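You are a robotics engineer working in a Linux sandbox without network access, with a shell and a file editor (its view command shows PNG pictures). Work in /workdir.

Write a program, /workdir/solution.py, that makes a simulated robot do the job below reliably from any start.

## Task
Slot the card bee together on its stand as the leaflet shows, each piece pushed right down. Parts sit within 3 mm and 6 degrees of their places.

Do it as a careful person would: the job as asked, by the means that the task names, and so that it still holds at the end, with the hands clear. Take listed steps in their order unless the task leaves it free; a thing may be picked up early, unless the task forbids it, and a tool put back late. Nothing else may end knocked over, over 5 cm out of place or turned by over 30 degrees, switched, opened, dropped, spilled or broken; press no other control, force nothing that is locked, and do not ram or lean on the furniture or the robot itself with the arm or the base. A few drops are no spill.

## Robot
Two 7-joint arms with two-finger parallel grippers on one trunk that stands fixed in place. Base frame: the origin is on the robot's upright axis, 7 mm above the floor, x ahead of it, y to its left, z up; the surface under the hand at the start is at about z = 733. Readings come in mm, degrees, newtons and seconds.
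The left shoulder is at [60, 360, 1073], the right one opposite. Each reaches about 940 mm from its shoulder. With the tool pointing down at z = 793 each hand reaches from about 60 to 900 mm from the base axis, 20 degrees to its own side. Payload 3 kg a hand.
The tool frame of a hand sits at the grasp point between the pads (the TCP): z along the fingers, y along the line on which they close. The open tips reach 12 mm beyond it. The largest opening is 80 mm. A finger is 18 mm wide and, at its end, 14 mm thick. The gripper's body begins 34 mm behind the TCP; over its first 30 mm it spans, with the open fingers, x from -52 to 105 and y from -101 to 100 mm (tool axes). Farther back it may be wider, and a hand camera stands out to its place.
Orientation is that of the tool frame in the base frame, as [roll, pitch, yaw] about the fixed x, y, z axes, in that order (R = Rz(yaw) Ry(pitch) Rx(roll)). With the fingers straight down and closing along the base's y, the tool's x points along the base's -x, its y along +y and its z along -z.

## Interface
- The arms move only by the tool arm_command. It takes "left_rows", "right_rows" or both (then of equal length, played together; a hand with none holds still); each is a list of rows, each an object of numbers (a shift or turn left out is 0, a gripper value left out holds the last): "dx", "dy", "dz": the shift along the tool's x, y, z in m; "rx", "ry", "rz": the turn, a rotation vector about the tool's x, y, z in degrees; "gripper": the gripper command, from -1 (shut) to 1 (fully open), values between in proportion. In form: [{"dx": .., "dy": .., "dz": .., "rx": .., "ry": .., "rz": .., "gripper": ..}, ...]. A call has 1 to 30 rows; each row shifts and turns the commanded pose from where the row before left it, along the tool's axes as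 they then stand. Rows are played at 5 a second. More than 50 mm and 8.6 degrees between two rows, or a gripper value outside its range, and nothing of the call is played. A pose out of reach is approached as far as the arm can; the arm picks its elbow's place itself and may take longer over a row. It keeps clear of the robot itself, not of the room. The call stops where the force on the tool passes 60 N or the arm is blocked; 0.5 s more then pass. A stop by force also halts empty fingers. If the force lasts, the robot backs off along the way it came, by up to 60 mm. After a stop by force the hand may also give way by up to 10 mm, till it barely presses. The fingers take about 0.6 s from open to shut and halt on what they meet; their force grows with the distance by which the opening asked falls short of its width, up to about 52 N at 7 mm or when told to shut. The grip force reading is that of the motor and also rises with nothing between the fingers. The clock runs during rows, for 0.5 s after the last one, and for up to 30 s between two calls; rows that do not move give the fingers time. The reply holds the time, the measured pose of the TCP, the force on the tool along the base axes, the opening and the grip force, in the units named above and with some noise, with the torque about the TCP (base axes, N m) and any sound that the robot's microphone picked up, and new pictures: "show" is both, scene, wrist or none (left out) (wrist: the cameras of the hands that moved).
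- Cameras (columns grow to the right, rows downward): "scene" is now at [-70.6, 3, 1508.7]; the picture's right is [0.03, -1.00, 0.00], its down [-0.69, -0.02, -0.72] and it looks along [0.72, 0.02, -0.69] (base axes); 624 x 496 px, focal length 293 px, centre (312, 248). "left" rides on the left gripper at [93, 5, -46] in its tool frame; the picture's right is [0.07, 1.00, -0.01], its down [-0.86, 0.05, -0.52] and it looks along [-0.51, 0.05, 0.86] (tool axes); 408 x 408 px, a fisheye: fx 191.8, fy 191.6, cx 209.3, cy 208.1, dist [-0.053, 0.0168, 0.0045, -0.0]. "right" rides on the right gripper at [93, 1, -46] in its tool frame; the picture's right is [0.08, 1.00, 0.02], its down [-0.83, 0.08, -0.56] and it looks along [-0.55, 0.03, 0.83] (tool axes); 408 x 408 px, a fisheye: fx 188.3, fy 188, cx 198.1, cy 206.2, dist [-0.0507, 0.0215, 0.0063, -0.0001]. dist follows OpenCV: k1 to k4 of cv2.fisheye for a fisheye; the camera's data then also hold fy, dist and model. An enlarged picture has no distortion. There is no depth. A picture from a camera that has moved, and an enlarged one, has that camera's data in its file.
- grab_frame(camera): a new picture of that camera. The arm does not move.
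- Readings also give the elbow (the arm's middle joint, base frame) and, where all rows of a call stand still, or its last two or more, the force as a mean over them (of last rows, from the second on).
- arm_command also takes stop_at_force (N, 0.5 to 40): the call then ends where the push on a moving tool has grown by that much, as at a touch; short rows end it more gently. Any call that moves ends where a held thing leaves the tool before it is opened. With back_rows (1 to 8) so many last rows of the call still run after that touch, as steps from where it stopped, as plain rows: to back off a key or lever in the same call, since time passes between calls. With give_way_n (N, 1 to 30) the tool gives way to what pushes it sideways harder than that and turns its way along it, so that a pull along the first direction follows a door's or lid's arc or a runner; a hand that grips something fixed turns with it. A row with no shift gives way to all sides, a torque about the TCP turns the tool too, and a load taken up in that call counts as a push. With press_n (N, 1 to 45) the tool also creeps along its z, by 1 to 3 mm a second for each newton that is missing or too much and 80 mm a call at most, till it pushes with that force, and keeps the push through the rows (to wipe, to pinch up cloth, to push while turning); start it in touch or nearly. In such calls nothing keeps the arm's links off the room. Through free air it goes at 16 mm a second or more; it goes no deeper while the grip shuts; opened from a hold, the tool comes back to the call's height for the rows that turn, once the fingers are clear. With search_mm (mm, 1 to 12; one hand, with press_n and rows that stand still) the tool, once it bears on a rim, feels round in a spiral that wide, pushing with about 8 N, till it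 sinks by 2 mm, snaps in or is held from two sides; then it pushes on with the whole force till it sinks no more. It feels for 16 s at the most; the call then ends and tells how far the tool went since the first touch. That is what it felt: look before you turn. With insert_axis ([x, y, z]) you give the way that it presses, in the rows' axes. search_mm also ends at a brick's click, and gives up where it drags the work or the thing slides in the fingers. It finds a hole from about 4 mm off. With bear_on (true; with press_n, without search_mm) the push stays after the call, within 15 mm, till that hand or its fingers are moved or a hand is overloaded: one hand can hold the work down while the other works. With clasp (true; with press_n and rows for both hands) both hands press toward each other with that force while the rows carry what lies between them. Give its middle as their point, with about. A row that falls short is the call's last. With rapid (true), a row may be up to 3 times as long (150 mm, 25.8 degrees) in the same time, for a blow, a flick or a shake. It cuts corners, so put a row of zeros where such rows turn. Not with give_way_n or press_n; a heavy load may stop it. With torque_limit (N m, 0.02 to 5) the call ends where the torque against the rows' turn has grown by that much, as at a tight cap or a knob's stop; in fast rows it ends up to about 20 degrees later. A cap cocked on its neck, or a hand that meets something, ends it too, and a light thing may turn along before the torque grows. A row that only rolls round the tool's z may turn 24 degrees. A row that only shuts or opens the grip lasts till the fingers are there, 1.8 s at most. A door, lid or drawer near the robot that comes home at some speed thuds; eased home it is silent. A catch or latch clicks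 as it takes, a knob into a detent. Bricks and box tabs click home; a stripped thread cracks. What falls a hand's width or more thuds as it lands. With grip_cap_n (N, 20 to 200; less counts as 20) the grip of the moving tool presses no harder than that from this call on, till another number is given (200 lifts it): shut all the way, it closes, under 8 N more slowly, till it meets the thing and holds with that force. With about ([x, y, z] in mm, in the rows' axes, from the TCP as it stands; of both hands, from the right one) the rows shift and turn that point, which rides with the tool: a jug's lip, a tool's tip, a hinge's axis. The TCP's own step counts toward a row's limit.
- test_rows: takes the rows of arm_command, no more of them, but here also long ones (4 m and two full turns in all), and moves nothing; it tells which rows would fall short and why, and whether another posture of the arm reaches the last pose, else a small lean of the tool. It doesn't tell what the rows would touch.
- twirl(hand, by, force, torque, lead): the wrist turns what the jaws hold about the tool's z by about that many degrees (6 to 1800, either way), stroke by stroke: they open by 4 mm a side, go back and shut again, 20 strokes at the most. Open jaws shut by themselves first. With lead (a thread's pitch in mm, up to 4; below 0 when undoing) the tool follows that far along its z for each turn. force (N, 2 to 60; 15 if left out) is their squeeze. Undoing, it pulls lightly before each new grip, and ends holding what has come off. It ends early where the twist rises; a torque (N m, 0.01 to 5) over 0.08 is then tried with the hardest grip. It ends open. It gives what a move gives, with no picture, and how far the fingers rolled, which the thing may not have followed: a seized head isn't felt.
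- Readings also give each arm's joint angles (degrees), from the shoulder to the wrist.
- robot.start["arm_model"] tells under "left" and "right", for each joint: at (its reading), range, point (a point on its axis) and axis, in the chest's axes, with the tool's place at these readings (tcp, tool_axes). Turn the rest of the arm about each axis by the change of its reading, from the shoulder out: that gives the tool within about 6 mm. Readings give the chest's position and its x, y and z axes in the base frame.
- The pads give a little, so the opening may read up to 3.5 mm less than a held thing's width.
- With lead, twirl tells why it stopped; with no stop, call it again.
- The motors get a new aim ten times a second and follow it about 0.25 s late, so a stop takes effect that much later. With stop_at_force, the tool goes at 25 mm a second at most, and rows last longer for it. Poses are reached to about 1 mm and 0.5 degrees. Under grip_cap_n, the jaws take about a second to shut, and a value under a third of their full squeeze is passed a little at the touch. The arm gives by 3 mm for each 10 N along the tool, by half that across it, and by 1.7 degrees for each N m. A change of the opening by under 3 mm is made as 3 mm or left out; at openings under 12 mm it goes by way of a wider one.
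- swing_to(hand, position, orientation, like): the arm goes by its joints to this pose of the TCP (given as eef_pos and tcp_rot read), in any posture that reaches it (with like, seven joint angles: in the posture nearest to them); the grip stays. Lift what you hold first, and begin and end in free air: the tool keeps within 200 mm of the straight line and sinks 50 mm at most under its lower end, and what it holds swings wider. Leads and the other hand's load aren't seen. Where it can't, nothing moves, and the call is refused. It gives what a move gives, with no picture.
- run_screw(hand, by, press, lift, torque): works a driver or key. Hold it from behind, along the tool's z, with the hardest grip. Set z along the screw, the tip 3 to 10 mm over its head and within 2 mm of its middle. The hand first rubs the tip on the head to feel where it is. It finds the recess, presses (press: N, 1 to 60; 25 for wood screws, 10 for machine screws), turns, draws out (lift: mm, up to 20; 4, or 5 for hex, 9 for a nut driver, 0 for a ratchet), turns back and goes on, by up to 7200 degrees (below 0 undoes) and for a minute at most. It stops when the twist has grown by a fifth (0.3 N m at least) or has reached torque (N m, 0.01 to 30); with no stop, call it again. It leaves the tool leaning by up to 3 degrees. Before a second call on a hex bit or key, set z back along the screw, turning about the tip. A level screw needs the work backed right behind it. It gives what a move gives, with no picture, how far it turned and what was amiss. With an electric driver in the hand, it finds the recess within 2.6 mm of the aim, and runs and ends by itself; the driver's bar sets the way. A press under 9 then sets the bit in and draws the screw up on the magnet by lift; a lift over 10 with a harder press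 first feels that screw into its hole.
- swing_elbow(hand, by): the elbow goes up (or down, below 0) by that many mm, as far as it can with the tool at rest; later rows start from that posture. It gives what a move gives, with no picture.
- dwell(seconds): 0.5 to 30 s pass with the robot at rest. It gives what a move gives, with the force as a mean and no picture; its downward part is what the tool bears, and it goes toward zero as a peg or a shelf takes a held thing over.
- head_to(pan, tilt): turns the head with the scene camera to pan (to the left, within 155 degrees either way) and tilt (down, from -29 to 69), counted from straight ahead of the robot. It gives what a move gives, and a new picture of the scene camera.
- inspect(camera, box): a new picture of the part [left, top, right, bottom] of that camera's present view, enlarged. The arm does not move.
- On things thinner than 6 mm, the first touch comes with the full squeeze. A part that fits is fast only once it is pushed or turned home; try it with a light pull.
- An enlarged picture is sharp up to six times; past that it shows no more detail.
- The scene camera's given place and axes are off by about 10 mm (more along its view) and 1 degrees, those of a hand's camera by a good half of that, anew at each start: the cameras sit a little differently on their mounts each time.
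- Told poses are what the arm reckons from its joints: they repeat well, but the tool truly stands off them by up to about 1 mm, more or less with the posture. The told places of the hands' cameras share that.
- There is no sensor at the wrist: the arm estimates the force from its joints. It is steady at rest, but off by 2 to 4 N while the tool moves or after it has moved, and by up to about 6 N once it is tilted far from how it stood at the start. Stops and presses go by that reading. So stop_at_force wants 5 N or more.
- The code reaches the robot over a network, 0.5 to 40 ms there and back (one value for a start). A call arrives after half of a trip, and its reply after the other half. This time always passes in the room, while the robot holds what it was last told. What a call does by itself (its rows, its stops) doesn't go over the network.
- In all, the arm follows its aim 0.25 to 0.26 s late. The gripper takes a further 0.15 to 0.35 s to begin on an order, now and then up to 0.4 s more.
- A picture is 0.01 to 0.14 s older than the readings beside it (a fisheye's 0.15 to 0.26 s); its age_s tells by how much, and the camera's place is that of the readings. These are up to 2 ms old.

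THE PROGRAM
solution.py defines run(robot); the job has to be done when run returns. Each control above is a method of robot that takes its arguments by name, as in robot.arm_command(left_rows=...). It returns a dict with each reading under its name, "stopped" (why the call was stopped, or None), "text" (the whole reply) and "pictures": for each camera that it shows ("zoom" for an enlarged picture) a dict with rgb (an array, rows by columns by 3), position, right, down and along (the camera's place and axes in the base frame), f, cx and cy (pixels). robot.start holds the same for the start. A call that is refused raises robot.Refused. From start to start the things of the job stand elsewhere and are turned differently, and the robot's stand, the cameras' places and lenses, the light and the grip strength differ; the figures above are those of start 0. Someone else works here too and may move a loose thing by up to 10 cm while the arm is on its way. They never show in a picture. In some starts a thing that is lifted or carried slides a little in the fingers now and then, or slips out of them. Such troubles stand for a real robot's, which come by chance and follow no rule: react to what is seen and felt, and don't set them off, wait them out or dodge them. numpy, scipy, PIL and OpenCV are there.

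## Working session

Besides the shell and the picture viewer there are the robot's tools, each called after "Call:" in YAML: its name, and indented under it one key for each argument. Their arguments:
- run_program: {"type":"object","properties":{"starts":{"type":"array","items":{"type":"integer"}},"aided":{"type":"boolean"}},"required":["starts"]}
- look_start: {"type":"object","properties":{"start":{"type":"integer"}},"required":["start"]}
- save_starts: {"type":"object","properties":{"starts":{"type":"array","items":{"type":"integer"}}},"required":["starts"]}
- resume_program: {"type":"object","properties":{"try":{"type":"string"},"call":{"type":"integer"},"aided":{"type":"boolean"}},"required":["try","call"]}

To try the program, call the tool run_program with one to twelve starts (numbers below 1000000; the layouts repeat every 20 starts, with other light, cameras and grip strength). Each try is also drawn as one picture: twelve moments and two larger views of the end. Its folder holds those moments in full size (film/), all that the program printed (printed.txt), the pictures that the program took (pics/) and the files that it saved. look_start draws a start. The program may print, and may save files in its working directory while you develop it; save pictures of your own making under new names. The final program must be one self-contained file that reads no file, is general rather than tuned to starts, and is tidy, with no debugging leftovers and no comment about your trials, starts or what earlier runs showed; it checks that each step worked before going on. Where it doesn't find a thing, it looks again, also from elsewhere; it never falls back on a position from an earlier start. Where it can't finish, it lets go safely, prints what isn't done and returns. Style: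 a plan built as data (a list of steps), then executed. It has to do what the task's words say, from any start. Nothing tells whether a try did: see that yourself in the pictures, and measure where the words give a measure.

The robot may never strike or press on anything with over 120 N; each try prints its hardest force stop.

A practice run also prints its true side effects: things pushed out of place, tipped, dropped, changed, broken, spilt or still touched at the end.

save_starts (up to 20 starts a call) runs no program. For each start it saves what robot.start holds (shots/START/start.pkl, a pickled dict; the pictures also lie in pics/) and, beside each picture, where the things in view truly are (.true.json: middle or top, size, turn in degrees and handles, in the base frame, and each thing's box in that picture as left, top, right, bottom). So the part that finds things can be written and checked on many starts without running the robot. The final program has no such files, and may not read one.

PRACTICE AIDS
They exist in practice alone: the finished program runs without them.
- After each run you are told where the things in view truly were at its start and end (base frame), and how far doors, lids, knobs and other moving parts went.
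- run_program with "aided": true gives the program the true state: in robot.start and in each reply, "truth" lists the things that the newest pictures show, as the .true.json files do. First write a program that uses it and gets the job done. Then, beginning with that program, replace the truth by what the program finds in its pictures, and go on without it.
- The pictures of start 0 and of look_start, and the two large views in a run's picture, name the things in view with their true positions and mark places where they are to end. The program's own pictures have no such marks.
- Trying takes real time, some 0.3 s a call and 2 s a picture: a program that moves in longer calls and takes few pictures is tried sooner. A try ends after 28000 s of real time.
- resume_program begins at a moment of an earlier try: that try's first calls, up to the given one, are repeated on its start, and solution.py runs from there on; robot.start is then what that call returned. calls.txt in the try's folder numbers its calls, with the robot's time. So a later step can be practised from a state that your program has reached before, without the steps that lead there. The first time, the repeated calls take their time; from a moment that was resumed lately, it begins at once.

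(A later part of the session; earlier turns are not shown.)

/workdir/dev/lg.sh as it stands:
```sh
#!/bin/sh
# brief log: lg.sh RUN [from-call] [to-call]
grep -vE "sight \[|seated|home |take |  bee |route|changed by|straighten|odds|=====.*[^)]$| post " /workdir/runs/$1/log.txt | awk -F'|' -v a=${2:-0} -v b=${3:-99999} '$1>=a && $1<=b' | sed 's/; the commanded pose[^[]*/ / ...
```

```bash
cd /workdir && grep -E " sight .*\[0\.[3-6][0-9]*, [0-9.]+, [0-9.]+, [0-9.]+\]| sight .*\[[0-9.]+, 0\.[3-6][0-9]*, [0-9.]+, [0-9.]+\]|take (feeler piece|wing).*\[0\.6[0-9]*,|seated.*[[ ]0\.[56][0-9]*[],].*\[d" runs/03[02]*/log.txt | sed -E 's/log.txt:[0-9|s]+//; s/\[[- 0-9.]+\]//g' | cut -c1-150
```

```text
runs/030_start209/ seated   [0.83, 0.86, 0.88, 0.83, 0.83, 0.91, 0.87, 0.93, 0.86, 0.92] [d051]
runs/030_start211/ sight     [0.85, 0.41, 0.94, 0.85] [d004]
runs/030_start211/ sight     [0.85, 0.39, 0.94, 0.85] [d005]
runs/030_start214/ seated   [0.79, 0.84, 0.76, 0.84, 0.86, 0.84, 0.88, 0.91, 0.88] [d036]
runs/030_start215/ seated  False [0.68, 0.77, 0.92, 0.84, 0.93, 0.05] [d022]
runs/032_start300/ seated   [0.83, 0.82, 0.88, 0.81, 0.83, 0.84, 0.91, 0.88, 0.94, 0.88] [d043]
runs/032_start301/ seated  False [0.76, 0.82, 0.85, 0.92, 0.87] [d032]
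runs/032_start301/ take feeler piece    [0.68, 0.9] 0 [d041]
runs/032_start301/ seated   [0.77, 0.77, 0.82, 0.8, 0.81, 0.86, 0.85, 0.86, 0.85, 0.91] [d053]
runs/032_start302/ seated  False [0.83, 0.86, 0.91, 0.93, 0.94, 0.88, 0.92] [d027]
runs/032_start302/ seated   [0.8, 0.79, 0.9, 0.83, 0.91, 0.87, 0.89, 0.91, 0.91, 0.87] [d040]
runs/032_start303/ take wing    [0.63, 0.79] 1 [d039]
runs/032_start303/ take wing    [0.63, 0.82] 1 [d043]
runs/032_start305/ take feeler piece    [0.66, 0.82] 0 [d027]
runs/032_start305/ take wing    [0.69, 0.6] 2 [d036]
runs/032_start305/ take wing    [0.69, 0.6] 2 [d040]
runs/032_start305/ take wing    [0.69, 0.69] 2 [d044]
runs/032_start306/ seated  False [0.9, 0.78, 0.86, 0.91, 0.93, 0.91, 0.82, 0.89] [d036]
runs/032_start307/ seated  False [0.69, 0.7, 0.85, 0.88, 0.88, 0.91, 0.9, 0.85] [d031]
runs/032_start307/ seated   [0.87, 0.82, 0.84, 0.79, 0.76, 0.83, 0.92, 0.86, 0.93, 0.84] [d040]
runs/032_start318/ seated  False [0.83, 0.89, 0.69, 0.86, 0.95] [d018]
runs/032_start318/ seated  False [0.79, 0.89, 0.69, 0.91, 0.92, 0.91, 0.94] [d026]
runs/032_start318/ seated   [0.79, 0.81, 0.77, 0.87, 0.53, 0.81, 0.93, 0.92, 0.89] [d035]
runs/032_start318/ seated   [0.85, 0.78, 0.81, 0.82, 0.87, 0.62, 0.87, 0.84, 0.87, 0.91] [d039]
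runs/032_start319/ seated   [0.86, 0.79, 0.84, 0.81, 0.87, 0.89, 0.91, 0.87, 0.91, 0.86] [d040]
```

```bash
cd /workdir && sh dev/lg.sh 032_start304 | grep -v "lying\|miss\|sink\|pads\|stroke" | cut -c1-170 | head -50; grep -h -B2 "block is not" runs/0*/log.txt | cut -c1-200
```

```text
44|144s felt -0.29615505707874945
44|145s survey [0.86, 0.93, 0.78, 0.8, 0.84, 0.76, 0.88, 0.87, 0.92, 0.85, 0.91] [d001]
70|309s refind rack [668.9 141.3 738.8] [0.87, 0.8, 0.82, 0.82, 0.77, 0.9, 0.89, 0.95, 0.93, 0.91] [d002]
77|319s TROUBLE the stand's block is not between the fingers
77|319s ===== set out the stand (recover)
93|336s refind stand [ 697.3 -301.6 738.8] [0.96] [d003]
103|349s refind rack [669.1 141.5 738.8] [0.86, 0.83, 0.83, 0.83, 0.8, 0.9, 0.88, 0.97, 0.93, 0.93] [d004]
201|507s ! arm_command {} left joints allow a turn about the tool's z of: [310, -90.0] stopped in row 19 (left hand): the held thing left the tool [534.3, -35.9, 828.7] [
201|507s TROUBLE the left arm was stopped on its way
201|507s ===== front yellow disc (recover)
221|533s refind stand [ 491. -191. 739.1] [0.9, 0.9, 0.91] [d015]
231|546s refind rack [668.6 141. 739. ] [0.88, 0.82, 0.85, 0.84, 0.84, 0.91, 0.95] [d016]
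243|569s seek yellow disc [512. -24. 773.8] [511.6 -23.3 770.7] [0.43, -0.9, 0.0] 0.9220225811004639 [d017]
399|819s ! arm_command {} left joints allow a turn about the tool's z of: [290, -100.0] stopped in row 11 (left hand): the held thing left the tool [505.5, -100.1, 892.9]
399|819s TROUBLE the left arm was stopped on its way
399|819s ===== feelers onto the head (recover)
418|845s refind stand [ 490.3 -190.1 739.3] [0.89, 0.88, 0.91, 0.93, 0.94, 0.89, 0.95] [d036]
428|857s refind rack [669. 141. 738.7] [0.91, 0.83, 0.84] [d037]
442|881s seek feeler piece [ 536. -184. 749.8] [528.5 -95.2 783. ] [-0.02, 1, 0.01] 0.22042742073535918 [d038]
451|897s seek feeler piece [536. -88. 757.8] [537.5 -84.4 769.4] [-0.04, -1, 0.01] 0.9478317499160767 [d039]
496|954s inspected [d045]
512|981s ! arm_command {} left joints allow a turn about the tool's z of: [190, -220.0] stopped in row 26 (left hand): the held thing left the tool [503.7, 153.5, 844.1] 
512|981s TROUBLE the left arm was stopped on its way
512|981s ===== far wing (recover)
531|998s refind stand [ 491.1 -191.3 739.1] [0.82, 0.88, 0.92, 0.93, 0.93, 0.93, 0.93, 0.96] [d047]
541|1007s refind rack [669.1 141.6 739.2] [0.9, 0.78] [d048]
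555|1023s seek wing [464. 184. 741.8] [459.2 182.3 741.6] [-0, -0, 1.0] 0.9564494490623474 [d049]
604|1095s edge (1, 0, 0) [-6.6 1.2 0. 0. 0. 0.5] [d055]
604|1095s push wing [459.2 182.3 740.3] [486.4 440.9 740.3] -37
622|1124s push wing [486.9 440.5 740.3] [464.2 488.2 740.3] -1
637|1137s push wing [463.7 489. 740.3] [409.4 514.9 740.3] -1
652|1150s push wing [408.2 515.2 740.3] [398.7 522.5 740.3] 3
727|1320s refind rack [710.9 -99.5 738.8] [0.9] [d064]
737|1331s inspected [d066]
742|1338s END k 1.007 z 738.8 slab [394.9 590.4 738.8] -6.9 cpu 107
55|150s refind rack [707.5 231.2 731.8] [0.82, 0.78, 0.83, 0.79, 0.84, 0.78, 0.86, 0.84, 0.86, 0.87] [d002]
55|151s ===== set out the stand 
61|158s TROUBLE the stand's block is not between the fingers
--
70|309s refind rack [668.9 141.3 738.8] [0.87, 0.8, 0.82, 0.82, 0.77, 0.9, 0.89, 0.95, 0.93, 0.91] [d002]
70|310s ===== set out the stand 
77|319s TROUBLE the stand's block is not between the fingers
```

```bash
cd /workdir && wc -l src/*.py && cat dev/mk.sh && cat dev/harness.py && cat dev/ed.py && cat src/c_robot.py
```

```text
   331 src/a_geometry.py
   377 src/b_vision.py
   153 src/c_robot.py
   491 src/d_scene.py
   470 src/e_handling.py
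   396 src/f_job.py
  2218 total
#!/bin/sh
# dev build: sources + harness + optional test main
cd /workdir && cat src/?_*.py dev/harness.py $@ > solution.py && python -c "import solution"


# ======================= dev harness
import pickle, time, traceback, os, copy
np.set_printoptions(precision=1, suppress=True, linewidth=200, legacy='1.25')
class G: limit=1500; log=None; b=None; n=0; calls=0; truth={}; t0=time.time(); clock=0
def _draw(view, things, sc):
    im=cv2.resize(view.lens['rgb'],None,fx=sc,fy=sc,interpolation=cv2.INTER_CUBIC)
    for p in things:
        m=match_edges(p,view,things+view.hands,0)
        ok=((np.abs(m.offsets)<np.maximum(1.3,.4*norm(m.gains))[:,None])*m.strengths).max(axis=1,initial=0)>0.2
        for (u,v),o in zip((view.pixels(m.points)+.5)*sc-.5,ok):
            cv2.circle(im,(int(u*16),int(v*16)),8,(0,255,255) if o else (255,0,255),-1,cv2.LINE_AA,4)
    return im
def DEBUG(*a, views=None, extra=()):
    if G.log is None: G.log=open('log.txt','w')
    if views:
        G.n+=1; a+=(f'[d{G.n:03d}]',)
        cv2.imwrite(f'd{G.n:03d}.jpg',np.hstack([_draw(v,G.b.with_things(list(extra)),700/v.extent[1])[:700] for v in views])[...,::-1])
    print(f'{G.calls}|{time.time()-G.t0:.0f}s',*a,file=G.log,flush=True)
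def STEP(b,title,done,troubled):
    G.b=b; DEBUG('=====',title,'(recover)'*troubled); b.done_=[PLAN.index(x) for x in done]; SAVE(b)
def LOAD(robot,path):
    b=Builder.__new__(Builder); b.variety=np.random.default_rng(0); b.__dict__.update(_U(open(path,'rb')).load()); G.b=b
    for a in b.arms: a.play([{}])
    return b,{PLAN[i] for i in b.done_}
class _P(pickle.Pickler):
    def persistent_id(s,o):
        if isinstance(o,Spy): return 'robot'
        if isinstance(o,(Shape,type)):
            for k,v in globals().items():
                if v is o and k!='Rotation': return k
class _U(pickle.Unpickler):
    def persistent_load(s,k): return G.robot if k=='robot' else PLAN[k][-1] if isinstance(k,int) else globals()[k]
def SAVE(b):
    d={k:v for k,v in b.__dict__.items() if k!='first_view'}
    _P(open(f'state{G.calls}.pkl','wb')).dump(d)
class Spy:
    def __init__(s,r): s.r=r; s.start=r.start; s.Refused=r.Refused
    def __getattr__(s,n):
        def f(**k):
            if G.calls>G.limit: raise SystemError('call limit')
            try: r=getattr(s.r,n)(**k)
            except s.Refused as e: DEBUG('REFUSED',n,e); raise
            finally: G.calls+=1
            x=[l for l in r['text'].split('\n') if not l.startswith(('right_','left_','chest','head','clock')) and 'of its own' not in l and 'stops so far' not in l and l.strip()[-1:]!='N']
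            if (r.get('stopped') or 'heard' in r['text'] or 'short by' in r['text']) and n!='test_rows':
                h='left' if 'left_rows' in k or k.get('hand')=='left' else 'right'
                DEBUG('  !',n,{a:b for a,b in k.items() if 'rows' not in a},' '.join(x)[:300],r.get(h+'_eef_pos'),r.get(h+'_ft_force'),r.get(h+'_grip_width'),*([r.get(h+'_tcp_rot'),r.get(h+'_joint angles')] if 'short by' in r['text'] else []))
            return r
        return f
_run=run
def run(robot):
    G.robot=Spy(robot); G.t0=time.time(); pickle.dump(robot.start,open('start.pkl','wb'))
    try: (MAIN if 'MAIN' in globals() else _run)(G.robot)
    except Exception: print(traceback.format_exc()[-120:]); DEBUG(traceback.format_exc())
    if G.b:
        SAVE(G.b); DEBUG('END k',round(G.b.size.value,3),'z',G.b.table.place[2].round(1),'slab',G.b.slab.place,heading_of(G.b.slab.pose[:,0]).round(1),'cpu',round(time.process_time()))

def TRUE(robot,name,near=None):
    T=robot.grab_frame(camera='scene')['truth']; T=T['things'] if isinstance(T,dict) else T
    T=[t for t in T if name in t['name']]
    t=min(T,key=lambda t:0 if near is None else norm(np.array(t['centre'])-near))
    return np.array([*t['centre'],t['yaw'],t['tilt']],float)
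def sub(p,*pairs):
    p='/workdir/src/'+p if '/' not in p else p
    s=open(p).read()
    for a,b in zip(pairs[::2],pairs[1::2]):
        if isinstance(a,tuple):
            i=s.index(a[0]); j=s.index(a[1],i) if a[1] else len(s); s=s[:i]+b+s[j:]
        else:
            assert a in s,(p,a)
            s=s.replace(a,b)
    open(p,'w').write(s)


# ---------------------------------------------------------------------------- the arms

REACH = 778.0
FULL_STRETCH = 716.0


def pointing_down(place, heading):
    """The tool pose with the fingers straight down and the hand's camera towards `heading`."""
    return shift(*place) @ turn("z", heading) @ turn("x", 180)


def pressing(spot, heading, lean):
    """The tool pose in which the finger tips rest on the spot by one edge, slanting towards `heading`."""
    return pointing_down(spot, heading) @ turn("y", lean) @ shift(x=FINGER.high[0] * np.sign(lean), z=-TIP)


def hand_heading(pose):
    return heading_of(pose[:3, 0] + np.cross(UP, pose[:3, 1]))


def hand_tilt(pose):
    return angle_between(pose[:3, 2], -UP)


def wrist_of(pose):
    return moved(pose, (0, 0, -210))


def hand_parts(pose, opening):
    fingers = [Part(FINGER, local=pose @ turn("z", side) @ shift(y=opening / 2)) for side in (0, 180)]
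    return fingers + [Part(PALM, local=pose)]


class Arm:
    """One arm. Every move starts from the measured pose, so errors do not add up."""

    def __init__(self, robot, name):
        self.robot, self.name = robot, name
        self.side = 1 if name == "left" else -1
        self.shoulder = np.array([60.0, 360.0 * self.side, 1073.0])
        self.tool, self.swaying = Frame(), False
        self.read(robot.start)
        self.lens = robot.start["pictures"][name]
        self.camera_in_tool = np.linalg.inv(self.tool.pose) @ camera_pose(self.lens)

    def read(self, reply):
        self.tool.local = shift(*reply[self.name + "_eef_pos"]) @ turn("xyz", reply[self.name + "_tcp_rot"])
        self.opening = reply[self.name + "_grip_width"]
        self.force = np.array(reply[self.name + "_ft_force"])
        self.elbow = np.array(reply[self.name + "_elbow"])
        self.joints = reply[self.name + "_joint angles"]

    @property
    def parts(self):
        """The two fingers, the palm and the links, as they stand now."""
        ends = self.shoulder, wrist_of(self.tool.pose)
        return hand_parts(self.tool.pose, self.opening) + [
            Part(LINK, local=shift(*self.elbow) @ turn_onto(UP, end - self.elbow)) for end in ends]

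    def play(self, rows, **options):
        """Plays the rows; False if they were stopped."""
        for first in range(0, len(rows), 30):
            reply = self.robot.arm_command(**{self.name + "_rows": rows[first:first + 30]}, **options)
            self.read(reply)
            self.swaying = any(abs(rows[-1].get(axis, 0)) > 0.002 for axis in ("dx", "dy", "dz"))
            if reply["stopped"]:
                return False
        return True

    def poses_between(self, start, end, pace, twist):
        """Poses on the straight way to `end`, turning the way round that the wrist allows."""
        swing = self.wrist_turn(end) - self.wrist_turn(start) + self.bearing(end) - self.bearing(start)
        if abs(swing) < 120:
            return poses_along(start, end, pace, twist)
        halfway = shift(*(end - start)[:3, 3] / 2) @ about(start[:3, 3], turn("z", swing / 2)) @ start
        return poses_along(start, halfway, pace, twist) + poses_along(halfway, end, pace, twist)

    def rows_through(self, start, waypoints, pace, twist):
        poses = [start]
        for waypoint in waypoints:
            poses += self.poses_between(poses[-1], waypoint, pace, twist)
        steps = [step_between(*pair) / (1000, 1000, 1000, 1, 1, 1) for pair in itertools.pairwise(poses)]
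        return [dict(zip(("dx", "dy", "dz", "rx", "ry", "rz"), step.tolist())) for step in steps]

    def move(self, *waypoints, pace=40.0, twist=8.0, **options):
        """Moves through the poses by `pace` mm and `twist` degrees a row; False if it was stopped."""
        return self.play(self.rows_through(self.tool.pose, map(self.within_reach, waypoints), pace, twist), **options)

    def go(self, *waypoints, **options):
        """Moves where nothing should stop the arm."""
        if not self.move(*waypoints, **options):
            raise Trouble(f"the {self.name} arm was stopped on its way")
        if norm(self.tool.place - waypoints[-1][:3, 3]) > 12:
            raise Trouble(f"the {self.name} arm fell short of its aim")

    def rise(self, height, pace):
        self.go(shift(z=height) @ self.tool.pose, pace=pace)

    def settle(self, pose, within=(0.35, 0.35, 0.8)):
        """Corrects what is left of a move."""
        for _ in range(4):
            miss = np.abs(step_between(self.tool.pose, pose))
            if (miss[:3] < within).all() and miss[3:].max() < 0.6:
                return
            self.go(pose, pace=5)

    def grip(self, opening, **options):
        if not opening or abs(opening - self.opening) > 1:
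            self.play([{"gripper": opening / 40 - 1}], **options)

    def straighten(self, pose):
        """Swings the arm back to its plain posture, with the elbow on top, if the upper arm has twisted."""
        if abs(self.joints[2]) > 45:
            before = self.joints  # DEBUG
            plain = [-self.side * self.bearing(pose), 0, 0, 135, 0, 50, self.side * self.wrist_turn(pose) - 45]
            with contextlib.suppress(self.robot.Refused):
                self.read(self.robot.swing_to(
                    hand=self.name, position=pose[:3, 3].tolist(), like=np.array(plain).tolist(),
                    orientation=Rotation.from_matrix(pose[:3, :3]).as_euler("xyz", degrees=True).tolist()))
            DEBUG('straighten', self.name, before, self.joints)

    def raise_elbow(self):
        with contextlib.suppress(self.robot.Refused):
            self.read(self.robot.swing_elbow(hand=self.name, by=200))

    def bearing(self, pose):
        return heading_of(pose[:3, 3] - self.shoulder)

    def wrist_turn(self, pose):
        """How far the wrist is turned from the middle of its range with the tool at this pose."""
        return wrapped(hand_heading(pose) - self.bearing(pose) - (180 - 45 * self.side))

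    def distance_to(self, place):
        return norm((place - self.shoulder)[..., :2])

    def stretch(self, pose):
        """How far the wrist joint is from the shoulder with the tool at this pose."""
        way = (wrist_of(pose) - self.shoulder) @ pose[:3, :3]
        return np.hypot(norm(way[:2]) - 88, way[2])

    def within_reach(self, pose):
        """The pose, drawn towards the shoulder if the arm is too short for it."""
        return shift(*min(0, FULL_STRETCH - self.stretch(pose)) * towards(self.bearing(pose))) @ pose

    def reaches(self, pose):
        return (self.stretch(pose) < FULL_STRETCH - 6 and self.distance_to(wrist_of(pose)) > 305
                and abs(self.wrist_turn(pose)) < 150)

    def could_follow(self, waypoints):
        rows = self.rows_through(self.tool.pose, waypoints, 2000, 90)
        return "short" not in self.robot.test_rows(**{self.name + "_rows": rows})["text"]
```

```bash
cd /workdir && cat src/a_geometry.py
```

```text
"""Slots the card bee together on its stand, in the order of the leaflet.

The left arm builds; the right one sets out the stand and lends its camera as a second eye.
Every thing is found by fitting a model of its outline to the pictures. Cards are only ever held
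by their faces: one that has fallen flat is slid over the table's edge and taken from there.
Lengths are in mm and angles in degrees; a pose is a 4 x 4 matrix. The job is the list PLAN at
the end of this file.
"""
import contextlib
import itertools
from collections import Counter, namedtuple

import cv2
import numpy as np
from scipy.linalg import expm, logm
from scipy.ndimage import gaussian_filter
from scipy.sparse.csgraph import dijkstra
from scipy.spatial.transform import Rotation


class Trouble(Exception):
    """A step did not work out."""


# ---------------------------------------------------------------------------- poses

UP = np.array([0.0, 0.0, 1.0])


def shift(x=0.0, y=0.0, z=0.0):
    pose = np.eye(4)
    pose[:3, 3] = x, y, z
    return pose


def turn(axis, degrees):
    pose = np.eye(4)
    pose[:3, :3] = Rotation.from_euler(axis, degrees, degrees=True).as_matrix()
    return pose


def turn_onto(start, end):
    """The least turn that takes one direction to another."""
    pose = np.eye(4)
    pose[:3, :3] = Rotation.align_vectors([end], [start])[0].as_matrix()
    return pose


def about(point, rotation):
    return shift(*point) @ rotation @ shift(*-point)


def poses_from(steps):
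    """The pose for each row of three shifts and a rotation vector."""
    steps = np.asarray(steps, float)
    poses = np.zeros(steps.shape[:-1] + (4, 4))
    poses[..., :3, :3] = Rotation.from_rotvec(steps[..., 3:], degrees=True).as_matrix()
    poses[..., :3, 3] = steps[..., :3]
    poses[..., 3, 3] = 1
    return poses


def step_between(start, end):
    """Shifts and rotation vector that lead from one pose to another, in the axes of the first."""
    step = np.linalg.inv(start) @ end
    return np.r_[step[:3, 3], Rotation.from_matrix(step[:3, :3]).as_rotvec(degrees=True)]


def poses_along(start, end, length, angle):
    """Poses on the straight way to `end`, no more than `length` and `angle` apart."""
    step = step_between(start, end)
    count = int(np.ceil(max(norm(step[:3]) / length, norm(step[3:]) / angle, 1)))
    return list(start @ poses_from(np.outer(np.arange(1, count + 1) / count, step)))


def moved(pose, points):
    return np.asarray(points, float) @ pose[:3, :3].T + pose[:3, 3]


def swept(poses, points):
    """The points as moved by each of the poses."""
    poses = np.asarray(poses)
    return points @ poses[:, :3, :3].transpose(0, 2, 1) + poses[:, None, :3, 3]


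def norm(vectors):
    return np.linalg.norm(vectors, axis=-1)


def unit(vectors):
    return vectors / np.maximum(norm(vectors), 1e-9)[..., None]


def heading_of(vector):
    return np.degrees(np.arctan2(vector[1], vector[0]))


def angle_between(first, second):
    return np.degrees(np.arccos(np.clip(first @ second, -1, 1)))


def towards(heading):
    return turn("z", heading)[:3, 0]


def wrapped(degrees):
    return (degrees + 180) % 360 - 180


# ---------------------------------------------------------------------------- shapes

TABLE, WOOD, GREEN, YELLOW, BLACK, RED, WHITE, RIM, OWN, FOREIGN = range(10)
CUT = 255
CARD = 3.0

# Points on a shape's surface: the normal of their face, the way into that face, and its colour.
Marks = namedtuple("Marks", "points normals inward colours")


def marks(points, normal, inward, colour):
    return Marks(points, np.broadcast_to(normal, points.shape), np.broadcast_to(inward, points.shape),
                 np.broadcast_to(colour, len(points)))


def joined(several):
    return Marks(*(np.concatenate(column) for column in zip(*several)))


def chosen(some, which):
    return Marks(*(column[which] for column in some))


def outward(beyond):
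    """The distance from a box, negative inside it, of points that lie so far beyond its sides."""
    return norm(np.maximum(beyond, 0)) + np.minimum(beyond.max(axis=-1), 0)


class Box:
    """A block between bounds in x, y and z."""

    def __init__(self, x, y, z, colour=WHITE, spacing=4.0):
        self.low, self.high = np.sort([x, y, z], axis=1).T.astype(float)
        edges, faces, axes = [], [], np.eye(3)
        middle, half = (self.low + self.high) / 2, (self.high - self.low) / 2

        def ticks(axis, step):
            count = max(2, round(2 * half[axis] / step))
            return np.outer((np.arange(count) + 0.5) / count * 2 - 1, half * axes[axis])

        for (a, b, c), sign in itertools.product(itertools.permutations(range(3)), (-1, 1)):
            normal = sign * axes[a]
            centre = middle + half * normal
            for inward in (axes[b], -axes[b]):
                edges.append(marks(centre - half * inward + ticks(c, spacing), normal, inward, colour))
            if b < c:
                grid = ticks(b, 2 * spacing)[:, None] + ticks(c, 2 * spacing)
                faces.append(marks(centre + grid.reshape(-1, 3), normal, 0.0, colour))
        self.edges, self.faces = joined(edges), joined(faces)

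    def distance(self, points):
        return outward(np.maximum(self.low - points, points - self.high))

    def crossing(self, eye, points):
        """The shares of the way at which the lines from `eye` to the points enter and leave the bounds."""
        rays = points - eye + 1e-9
        first, second = (self.low + 0.2 - eye) / rays, (self.high - 0.2 - eye) / rays
        return (np.maximum(np.minimum(first, second).max(axis=1), 0),
                np.minimum(np.maximum(first, second).min(axis=1), 1))

    def hit(self, eye, points):
        """The share of the way at which each line of sight is blocked; 1 where it is free."""
        enter, leave = self.crossing(eye, points)
        return np.where(enter < leave, enter, 1.0)


class Card(Box):
    """A flat piece in the x-z plane, made by painting and cutting polygons in turn."""

    GRAIN = 0.125

    def __init__(self, layers):
        corners = np.vstack([polygon for _, polygon in layers])
        self.origin = corners.min(axis=0) - 4
        paint = np.full((np.ptp(corners, axis=0)[::-1] / self.GRAIN + 64).astype(int), CUT, np.uint8)
        for colour, polygon in layers:
            cv2.fillPoly(paint, [np.rint((polygon - self.origin) / self.GRAIN).astype(np.int32)], colour)
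        solid = np.uint8(paint != CUT)
        self.field = self.GRAIN * (cv2.distanceTransform(1 - solid, cv2.DIST_L2, 5)
                                   - cv2.distanceTransform(solid, cv2.DIST_L2, 5))
        rows, columns = np.nonzero(self.field[::28, ::28] < -0.7)
        inner, inner_colours = self.lifted(np.c_[columns, rows] * 28), paint[rows * 28, columns * 28]
        rim, rim_inward = self.outline(solid)
        patches = [(colour, *self.outline(np.uint8(paint == colour))) for colour in np.unique(paint)[:-1]]
        edges, faces = [], []
        for normal in np.array([[0.0, 1, 0], [0.0, -1, 0]]):
            offset = normal * CARD / 2
            edges.append(marks(rim + offset, -rim_inward, -normal, RIM))
            edges += [marks(points + offset, normal, inward, colour) for colour, points, inward in patches]
            faces.append(marks(inner + offset, normal, 0.0, inner_colours))
        self.edges, self.faces = joined(edges), joined(faces)
        self.low, self.high = self.edges.points.min(axis=0), self.edges.points.max(axis=0)

    def lifted(self, cells):
        return np.insert(cells * self.GRAIN + self.origin, 1, 0.0, axis=1)

    def outline(self, mask):
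        """Points along the border of a mask, and the way into the mask at each."""
        points, along = [], []
        for contour in cv2.findContours(mask, cv2.RETR_LIST, cv2.CHAIN_APPROX_NONE)[0]:
            line = self.lifted(contour[:, 0])
            points.append(line[6::14])
            along.append((np.roll(line, -6, axis=0) - np.roll(line, 6, axis=0))[6::14])
        return np.vstack(points), unit(np.cross([0, 1, 0], np.vstack(along)))

    def flat_distance(self, points):
        cells = np.rint((points[..., ::2] - self.origin) / self.GRAIN).astype(int)
        inside = np.clip(cells, 0, np.array(self.field.shape[::-1]) - 1)
        return self.field[inside[..., 1], inside[..., 0]] + norm(cells - inside) * self.GRAIN

    def distance(self, points):
        return outward(np.stack([self.flat_distance(points), np.abs(points[..., 1]) - CARD / 2], axis=-1))

    def hit(self, eye, points):
        enter, leave = self.crossing(eye, points)
        near = np.flatnonzero(enter < leave)
        shares = np.linspace(enter[near], leave[near], 12)[..., None]
        near = near[(self.flat_distance(eye + shares * (points[near] - eye)) < -0.3).any(axis=0)]
        result = np.ones(len(points))
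        result[near] = enter[near]
        return result


class Shape:
    """Solids that are fast to each other."""

    def __init__(self, name, *solids):
        self.name, self.solids = name, solids
        self.edges = joined([solid.edges for solid in solids])
        self.faces = joined([solid.faces for solid in solids])
        points = np.vstack([self.edges.points, self.faces.points])
        self.skin = points[np.unique(np.rint(points / 2), axis=0, return_index=True)[1]]
        self.middle = self.faces.points.mean(axis=0)
        self.low, self.high = points.min(axis=0), points.max(axis=0)
        self.radius = norm(self.high - self.low) / 2

    def probes(self):
        """Marks all over one side of the shape, and just outside its first solid, where its colours should end."""
        plate = self.solids[0]
        broad = np.argmin(plate.high - plate.low)
        halo = marks(plate.edges.points - 7 * plate.edges.inward, plate.edges.normals, 0.0, FOREIGN)
        halo = chosen(halo, (plate.distance(halo.points) > 6) & (halo.normals[:, broad] > 0))
        return joined([chosen(self.faces, self.faces.normals[:, broad] >= 0), halo])

    def distance(self, points):
        return np.min([solid.distance(points) for solid in self.solids], axis=0)

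    def hit(self, eye, points):
        return np.min([solid.hit(eye, points) for solid in self.solids], axis=0)


def oval(x, z, half_width, half_height):
    angles = np.radians(np.arange(0, 360, 3))
    return np.c_[x + half_width * np.cos(angles), z + half_height * np.sin(angles)]


def oblong(x0, x1, z0, z1):
    return np.array([(x0, z0), (x1, z0), (x1, z1), (x0, z1)], float)


def mirrored(half):
    return np.array(half + [(-x, z) for x, z in reversed(half)], float)


def slot(x, end, mouth):
    """The cut for an upright slot with a chamfered mouth."""
    out = np.sign(mouth - end)
    return CUT, mirrored([(1.8, end), (1.8, mouth - 4 * out), (5.8, mouth + 4 * out)]) + (x, 0)


def disc(name, colour, radius, *more):
    flat = -0.86 * radius
    return Shape(name, Card([(colour, np.maximum(oval(0, 0, radius, radius), (-radius, flat))),
                             slot(0, 0, flat), *more]))


def holder(x, y, length, across):
    """The rails and end blocks that hold one piece upright on the rack."""
    half = length / 2
    spans = [((-half, half), (side * 2.3, side * 6.1)) for side in (-1, 1)]
    spans += [((side * half, side * (half + 3.5)), (-6.1, 6.1)) for side in (-1, 1)]
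    return [Box(np.add(x, span[across]), np.add(y, span[1 - across]), (8, 20), WOOD, 5) for span in spans]


ABDOMEN, HEAD = oval(0, 0, 70, 27), oval(-89, 0, 26, 25)
TAB = np.array([(-32, 0), (-32, -59), (-30, -61), (6, -61), (8, -59), (8, 0)])
BODY = Shape("body", Card([
    (BLACK, ABDOMEN), (BLACK, HEAD), (BLACK, TAB), (BLACK, np.array([(66, -7), (87, 0), (66, 7)])),
    (GREEN, np.minimum(TAB, (8, -27))), (YELLOW, np.minimum(HEAD, (-67.5, 25))),
    *((YELLOW, np.clip(ABDOMEN, (x - 12, -25), (x + 12, 27))[np.abs(ABDOMEN[:, 0] - x) < 15]) for x in (-24, 24)),
    *(slot(x, 0, 27 * np.sqrt(1 - (x / 70) ** 2)) for x in (-48, -24, 0, 24, 48)), slot(-88, 12, 25)]))
LARGE_DISC = disc("large black disc", BLACK, 38, slot(-17, 22, 35), slot(17, 22, 35))
YELLOW_DISC = disc("yellow disc", YELLOW, 34)
SMALL_DISC = disc("small black disc", BLACK, 27)
FEELERS = Shape("feeler piece", Card([
    (RED, mirrored([(11, -12), (11, 18), (21.7, 42), (16.5, 43), (5.2, 18)])),
    (RED, oval(-19, 43, 7, 7)), (RED, oval(19, 43, 7, 7)), slot(0, 0, -12)]))
WING = Shape("wing", Card([
    (WHITE, mirrored([(13.5, -12), (13.5, 3.5), (25.5, 25.3)])), (WHITE, oval(0, 39, 29, 29)), slot(0, 0, -12)]))

# What stands on the rack: the piece, where its holder is, the holder's length, and whether it runs along y.
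STOCK = [(WING, -85, 35, 30, 0), (WING, 0, 35, 30, 0), (BODY, -10, 96, 42, 0), (FEELERS, 118, 10, 25, 1),
         (YELLOW_DISC, -15, -62, 62, 1), (YELLOW_DISC, 75, -62, 62, 1), (LARGE_DISC, -60, -62, 68, 1),
         (SMALL_DISC, -105, -62, 51, 1), (SMALL_DISC, 30, -62, 51, 1)]
BOARD = Box((-140, 140), (-117.5, 117.5), (1, 8), WOOD, 3)
RACK = Shape("rack", BOARD, *(box for _, *place in STOCK for box in holder(*place)))
STAND = Shape("stand", Box((-70, 70), (-45, 45), (1.5, 12.7), WOOD, 4),
              Box((-32.2, 32.2), (-13.8, 13.8), (14.5, 32), GREEN, 2))

# The table, reckoned from its front left corner; only the two edges that meet there are looked for.
SLAB = Shape("table", Box((0, 1000), (-2000, 0), (-400, 0), TABLE, 100))
SLAB.edges = joined([marks(np.linspace((0, 0, 0), (0, -1200, 0), 400), UP, (1.0, 0, 0), TABLE),
                     marks(np.linspace((0, 0, 0), (450, 0, 0), 150), UP, (0, -1.0, 0), TABLE)])

PAD = Shape("pad", Box((-8.8, 8.8), (0, 9.4), (-6.6, 8.7), BLACK, 0.7))
FINGER = Shape("finger", Box((-9, 9), (0, 14.5), (-7, 12), BLACK, 2), Box((-10, 10), (8, 18), (-9, -5), spacing=2),
               Box((-10, 10), (10, 22), (-15, -9), spacing=2), Box((-10, 10), (12, 26), (-34, -15), spacing=2))
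PALM = Shape("palm", Box((-23, 23), (-102, 102), (-60, -34), spacing=5),
             Box((-54, 34), (-102, 102), (-110, -56), spacing=8), Box((-55, 55), (-55, 55), (-260, -100), spacing=15),
             Box((72, 116), (-22, 26), (-85, -34), BLACK, 5), Box((30, 100), (-8, 12), (-125, -70), BLACK, 15))
LINK = Shape("arm", Box((-75, 75), (-75, 75), (-70, 200), WHITE, 100), Box((-75, 75), (-75, 75), (200, 470), BLACK, 100))
TIP = 12.0
```

```bash
cd /workdir && cat src/b_vision.py
```

```text
# ---------------------------------------------------------------------------- what is where

class Frame:
    """A pose that rides on another frame, or stands in the base frame."""

    def __init__(self, parent=None, local=None):
        self.parent = parent
        self.local = np.eye(4) if local is None else local

    @property
    def pose(self):
        return self.local if self.parent is None else self.parent.pose @ self.local

    @property
    def place(self):
        return self.pose[:3, 3]

    def put(self, pose, parent):
        self.parent = parent
        self.local = pose if parent is None else np.linalg.inv(parent.pose) @ pose

    def rides_on(self, frame):
        return self is frame or (self.parent is not None and self.parent.rides_on(frame))


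class Size:
    """The factor by which things are larger than their shapes."""

    value = 1.0


class Part(Frame):
    """A thing in the room."""

    def __init__(self, shape, size=Size, parent=None, local=None):
        super().__init__(parent, local)
        self.shape, self.size = shape, size

    def outside(self, points):
        return moved(self.pose, np.multiply(points, self.size.value))

    def inside(self, points):
        return moved(np.linalg.inv(self.pose), points) / self.size.value

    def distance(self, points):
        return self.shape.distance(self.inside(points)) * self.size.value

    def hit(self, eye, points):
        return self.shape.hit(self.inside(eye), self.inside(points))

    @property
    def middle(self):
        return self.outside(self.shape.middle)

    @property
    def skin(self):
        return self.outside(self.shape.skin)

    @property
    def upper_normal(self):
        """The normal of a card's upper face."""
        normal = self.pose[:3, 1]
        return normal if normal[2] >= 0 else -normal


# ---------------------------------------------------------------------------- pictures

# Each colour as logarithms, measured against the table: red to green, green to blue, brightness;
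# then how widely each of the three varies.
PALETTE = {
    TABLE: ((0.00, 0.00, -0.10), (0.019, 0.032, 0.30)),
    WOOD: ((0.30, 0.33, -0.40), (0.07, 0.15, 0.40)),
    GREEN: ((-0.52, 0.50, -0.50), (0.17, 0.16, 0.45)),
    YELLOW: ((0.32, 1.40, -0.42), (0.07, 0.45, 0.38)),
    BLACK: ((0.14, 0.00, -1.52), (0.07, 0.10, 0.30)),
    RED: ((1.05, 0.22, -1.30), (0.22, 0.30, 0.40)),
    WHITE: ((0.08, -0.045, 0.00), (0.04, 0.05, 0.28)),
    RIM: ((0.14, 0.02, -0.60), (0.06, 0.08, 0.55)),
}


def sample(image, pixels):
    """The image's values at these places (last axis: column, row); zero outside it."""
    flat = np.float32(pixels).reshape(-1, 2)
    padded = np.resize(flat, (len(flat) // 1024 + 1, 1024, 2))
    values = cv2.remap(image, padded, None, cv2.INTER_LINEAR)
    return values.reshape((-1,) + image.shape[2:])[:len(flat)].reshape(pixels.shape[:-1] + image.shape[2:])


def pixels_of(lens, local):
    """Where points, given in a camera's axes, show in its picture."""
    if lens.get("model") == "fisheye":
        angle = np.arctan2(norm(local[..., :2]), local[..., 2])
        flat = unit(local[..., :2]) * (angle * np.polyval([*lens["dist"][::-1], 1], angle ** 2))[..., None]
    else:
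        flat = local[..., :2] / np.maximum(local[..., 2:], 1.0)
    return flat * (lens["f"], lens.get("fy", lens["f"])) + (lens["cx"], lens["cy"])


def camera_pose(picture):
    pose = shift(*picture["position"])
    pose[:3, :3] = Rotation.from_matrix(np.c_[picture["right"], picture["down"], picture["along"]]).as_matrix()
    return pose


class Camera:
    """What is learnt about one camera: how it sits on its mount, and how the table looks to it."""

    def __init__(self):
        self.mount = Frame()
        self.table_tint = np.array([-0.06, 0.12, 5.0])


class View:
    """One picture, with the hands as they stood; `stance` is the error of the arm that held the camera."""

    def __init__(self, picture, camera, hands, things, table_points):
        self.lens, self.camera, self.hands, self.stance = picture, camera, hands, Frame()
        self.told = camera_pose(picture)
        self.image = cv2.GaussianBlur(np.float32(picture["rgb"]), (0, 0), 0.7) + 8
        self.extent = np.array(self.image.shape[1::-1])
        self.colours = self.classify(table_points[self.shows(table_points, things + hands)])

    @property
    def pose(self):
        return self.stance.local @ self.told @ self.camera.mount.local

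    @property
    def eye(self):
        return self.pose[:3, 3]

    def pixels(self, points):
        return pixels_of(self.lens, moved(np.linalg.inv(self.pose), points))

    def frames(self, pixels):
        return ((pixels > 3) & (pixels < self.extent - 4)).all(axis=-1)

    def shows(self, points, things):
        """Which of the points are in the picture and behind none of the things."""
        seen = self.frames(self.pixels(points))
        for thing in things:
            seen[seen] = thing.hit(self.eye, points[seen]) == 1
        return seen

    def classify(self, bare_points):
        """For each colour, a map of how likely each pixel has it; the bare table sets the balance."""
        red, green, blue = cv2.split(np.log(self.image))
        tints = cv2.merge([red - green, green - blue, green])
        bare = sample(tints, self.pixels(bare_points))
        bare = bare[(np.abs(bare - self.camera.table_tint) < (0.15, 0.25, 0.7)).all(axis=1)]
        if len(bare) > 15:
            crowding = (np.abs(bare[:, None, :2] - bare[::len(bare) // 200 + 1, :2]) < 0.02).all(axis=2).sum(axis=1)
            self.camera.table_tint = np.median(bare[crowding >= np.median(crowding)], axis=0)
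        tints -= np.float32(self.camera.table_tint)
        odds = np.array([(1 + (((tints - mean) / spread) ** 2).sum(axis=-1) / 6) ** -4.5 / spread.prod()
                         for mean, spread in np.float32(list(PALETTE.values()))])
        chances = odds / (odds[:RIM].sum(axis=0) + 1e-4)
        chances[RIM] = odds[RIM] / (odds[[RIM, WOOD, GREEN, YELLOW, RED]].sum(axis=0) + 0.2 * odds[TABLE] + 1e-4)
        return chances

    def colour_at(self, colours, pixels):
        cells = np.clip(np.rint(pixels).astype(int), 0, self.extent - 1)
        return self.colours[colours, cells[..., 1], cells[..., 0]]


# ---------------------------------------------------------------------------- fitting outlines

# Edge points of a part in one view: the pixels by which each moves across its edge per mm of each
# base axis, and the offsets and strengths of the picture's edges nearby.
Matches = namedtuple("Matches", "part view points gains offsets strengths")


def match_edges(part, view, things, reach):
    """Looks for the picture's edges within `reach` mm of the part's visible edges."""
    edges, axes = part.shape.edges, part.pose[:3, :3]
    points, normals = part.outside(edges.points), edges.normals @ axes.T
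    keep = (unit(view.eye - points) * normals).sum(axis=1) > 0.2
    keep[keep] = view.shows(points[keep] + 0.3 * normals[keep], things)
    points, normals, colours = points[keep], normals[keep], edges.colours[keep]
    inward = edges.inward[keep] @ axes.T
    pixels = view.pixels(points)
    slopes = (view.pixels(points[:, None] + 0.01 * np.eye(3)) - pixels[:, None]) / 0.01
    along = unit(np.einsum("nij,ni->nj", slopes, np.cross(normals, inward)))
    across = along[:, ::-1] * (1, -1)
    across *= -np.sign(np.einsum("nij,ni,nj->n", slopes, inward, across))[:, None]
    gains = np.einsum("nij,nj->ni", slopes, across)

    half = int(np.clip(reach * norm(gains).max(initial=0), 5, 70)) + 3
    steps = np.arange(-half, half + 1.0)
    lines = pixels[:, None] + steps[:, None] * across[:, None]
    profile = sum(sample(view.image, lines + side * along[:, None]) for side in (-1.5, 0, 1.5)) / 3
    contrast = norm(profile[:, 2:] - profile[:, :-2]) * view.frames(lines[:, 1:-1])
    before, peak, after = contrast[:, :-2], contrast[:, 1:-1], contrast[:, 2:]
    strengths = ((peak > before) & (peak >= after)) * peak ** 2 / (peak ** 2 + (3 + 0.05 * norm(profile[:, 2:-2])) ** 2)
    offsets = steps[2:-2] + np.clip((after - before) / (2 * (2 * peak - before - after) + 1e-9), -0.5, 0.5)
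    own = view.colour_at(colours[:, None], lines)
    strengths *= 0.15 + 0.85 * own[:, :-4] * (1 - 0.5 * own[:, 4:])
    best = np.argsort(-strengths, axis=1)[:, :5]
    return Matches(part, view, points, gains,
                   np.take_along_axis(offsets, best, 1), np.take_along_axis(strengths, best, 1))


def leverage(found, frame):
    """How far the matched points move across their edges for each shift and turn of the frame."""
    if isinstance(frame, Size):
        return (found.gains * (found.points - found.part.place)).sum(1, keepdims=True) * (found.part.size is frame)
    sign, pose = float(found.part.rides_on(frame)), frame.pose
    if frame is found.view.camera.mount:
        sign, pose = -1.0, found.view.pose
    elif frame is found.view.stance:
        sign = -1.0
    arms = np.radians(np.cross(found.points - pose[:3, 3], found.gains))
    return sign * np.hstack([found.gains @ pose[:3, :3], arms @ pose[:3, :3]])


def best_change(levers, offsets, strengths, done, starts):
    """The change, in units of its spread, that lays most model edges on picture edges."""
    levers, offsets, strengths = np.float32(levers), np.float32(offsets), np.float32(strengths)

    def weigh(changes, blur):
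        misses = offsets - (np.float32(changes) @ levers.T)[..., None]
        weights = strengths * np.exp(-np.minimum(0.5 * (misses / blur) ** 2, 20))
        total = weights.sum(axis=-1) + 0.1
        merit = 0.3 * np.log(total).sum(axis=-1) - 0.5 * ((changes + done) ** 2).sum(axis=-1)
        return merit, 1 - 0.1 / total, (weights * misses).sum(axis=-1) / total

    changes = starts
    widest = max(1.5, np.abs(offsets).max(initial=0) / 4)
    for blur, keep in ((8.0, 24), (4.0, 20), (2.5, 14), (1.5, 8), (0.8, 4)):
        if blur > widest:
            continue
        changes = changes[np.argsort(-weigh(changes, blur)[0])[:keep]]
        for _ in range(4):
            _, trust, pull = weigh(changes, blur)
            stiffness = 0.3 / blur ** 2 * (levers.T * trust[:, None]) @ levers + np.eye(len(done))
            force = 0.3 / blur ** 2 * pull @ levers - changes - done
            changes = changes + np.linalg.solve(stiffness, force[..., None])[..., 0]
    return changes[np.argmax(weigh(changes, 0.8)[0])]


def fit(sights, free, things, reach, tries=200):
    """Moves the free frames, each within its spreads, till the parts' edges lie on those of the views."""
    free = {frame: np.atleast_1d(spread).astype(float) for frame, spread in free.items()}
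    spreads = np.concatenate(list(free.values()))
    used = spreads > 0
    done = np.zeros(used.sum())
    for starts, span in ((tries, reach), (1, 1.0)):
        found = [match_edges(part, view, things + view.hands, span) for part, view in sights]
        levers = np.vstack([np.hstack([leverage(one, frame) for frame in free]) for one in found]) * spreads
        guesses = np.random.default_rng(0).normal(size=(starts, len(done))) * np.linspace(0, 1.2, starts)[:, None]
        change = np.zeros(len(spreads))
        change[used] = best_change(levers[:, used], np.vstack([one.offsets for one in found]),
                                   np.vstack([one.strengths for one in found]), done, guesses)
        done += change[used]
        for frame, step in zip(free, np.split(change * spreads, np.cumsum([len(s) for s in free.values()]))):
            if isinstance(frame, Size):
                frame.value *= 1 + step[0]
            else:
                frame.local = frame.local @ poses_from(step)


def agreement(part, views, things):
    """The share of the part's visible edges that the views bear out; less where hardly any are visible."""
    found = [match_edges(part, view, things + view.hands, 0) for view in views]
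    borne = np.concatenate([((np.abs(one.offsets) < np.maximum(1.3, 0.4 * norm(one.gains))[:, None])
                             * np.minimum(one.strengths / 0.3, 1)).max(axis=1) for one in found])
    return borne.sum() / max(len(borne) + 5, 50 * (len(views) - 1))


def colour_share(part, views, things):
    """The share of the part's visible faces that has the right colour in the views."""
    faces = part.shape.faces
    points, normals = part.outside(faces.points), faces.normals @ part.pose[:3, :3].T
    right, total = 3.75, 5.0
    for view in views:
        weights = (unit(view.eye - points) * normals).sum(axis=1) - 0.25
        seen = weights > 0
        seen[seen] = view.shows(points[seen] + 0.3 * normals[seen], things + view.hands)
        right += weights[seen] @ (view.colour_at(faces.colours[seen], view.pixels(points[seen])) > 0.2)
        total += weights[seen].sum()
    return right / total


# ---------------------------------------------------------------------------- searching by colour

class Evidence:
    """What a view says for and against a part's colours at each pixel, given the other things."""

    CELL = 3

    def __init__(self, view, part, others):
        self.view = view
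        lens, size, own = view.lens, view.extent // self.CELL, np.unique(part.shape.faces.colours)
        chances = np.array([cv2.resize(chance, size, interpolation=cv2.INTER_AREA) for chance in view.colours])
        columns, rows = np.meshgrid(*((np.arange(count) + 0.5) * self.CELL - 0.5 for count in size))
        rays = unit(np.dstack([columns - lens["cx"], rows - lens["cy"], np.full(rows.shape, lens["f"])]))
        ends = moved(view.pose, 3000 * rays.reshape(-1, 3))
        self.depth, explained = np.full(rows.shape, 3000.0), np.zeros(chances.shape, bool)
        for thing in others + view.hands:
            depth = 3000 * thing.hit(view.eye, ends).reshape(rows.shape)
            self.depth = np.minimum(self.depth, depth)
            explained[np.unique(thing.shape.faces.colours)] |= depth < 3000
        votes = np.minimum(chances - 0.35, ~explained)
        any_own = votes[own].max(axis=0)
        self.maps = np.array([*(votes + any_own) / 2, any_own, -(chances * ~explained)[own].sum(axis=0)])

    def read(self, colours, points):
        """What speaks for these colours at points given in the camera's axes, and which of the points show."""
        pixels = pixels_of(self.view.lens, points)
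        inside = self.view.frames(pixels)
        columns, rows = np.moveaxis(np.int32(pixels * inside[..., None] / self.CELL), -1, 0)
        seen = inside & (norm(points) < self.depth[rows, columns] + 3)
        return self.maps[colours, rows, columns] * seen, seen

    def score(self, probes, poses, strictness):
        """For each pose, how much of the part shows in the right colour, less what shows in a wrong one."""
        local = np.float32(np.linalg.inv(self.view.pose) @ poses)
        points = swept(local, np.float32(probes.points))
        facing = np.abs((np.float32(probes.normals) @ local[:, :3, :3].transpose(0, 2, 1) * unit(points)).sum(axis=-1))
        votes = self.read(probes.colours, points)[0]
        return (np.minimum(votes, strictness * votes) * facing).mean(axis=1)


def traces_in(evidence, grid):
    """For each point of a grid, how well the views agree on the part's colours there."""
    votes, seen = zip(*(one.read(OWN, moved(np.linalg.inv(one.view.pose), grid)) for one in evidence))
    return np.maximum(np.sum(votes, axis=0) / (np.sum(seen, axis=0) + 1), 0) ** 2


def probes_of(part):
    probes = part.shape.probes()
    order = np.random.default_rng(0).permutation(len(probes.points))
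    return chosen(probes._replace(points=probes.points * part.size.value), order)


def ranked(poses, probes, evidence, strictness=1):
    """The poses, those first that suit the colours best; of very many, only the better ones."""
    for count, keep in ((60, len(poses) // 12), (400, len(poses)))[len(poses) < 2500:]:
        scores = sum(one.score(chosen(probes, slice(count)), poses, strictness) for one in evidence)
        poses = poses[np.argsort(-scores)[:keep]]
    return poses


def apart(poses, traits, gap, keep):
    """The first few poses whose traits, a set of points for each, lie at least `gap` apart."""
    kept = []
    while len(poses) and len(kept) < keep:
        kept.append(poses[0])
        far = norm(traits - traits[0]).mean(axis=1) > gap
        poses, traits = poses[far], traits[far]
    return np.array(kept)


def search(part, evidence, guesses, spread, count=3):
    """The poses near the guesses, best first and apart from each other, that suit the colours best."""
    random, probes, centre = np.random.default_rng(0), probes_of(part), shift(*part.shape.middle * part.size.value)

    def best(poses, gap, keep):
        poses = ranked(poses, probes, evidence)
        return apart(poses, swept(poses, probes.points[:12]), gap, keep)

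    poses = best(guesses, 12, 6 * count)
    for share in np.geomspace(1.2, 0.15, 9):
        steps = poses_from(random.normal(size=(60, 6)) * np.multiply(spread, share) * (np.arange(60) > 0)[:, None])
        poses = (poses[:, None] @ centre @ steps @ np.linalg.inv(centre)).reshape(-1, 4, 4)
        poses = best(poses, 5 + 5 * share, max(count, round(5 * count * share)))
    return poses[:count]


def shortlist(card, evidence, guesses, count):
    """Guesses in different planes at which a card lies wholly within its colours, which may go on beyond it."""
    probes = probes_of(card)
    poses = ranked(guesses, chosen(probes, probes.colours != FOREIGN), evidence, 7)
    planes = 30 * poses[:, :3, 1, None] * poses[:, None, :3, 1]
    return apart(poses, np.hstack([swept(poses, [card.shape.middle]), planes]), 4.5, count)
```

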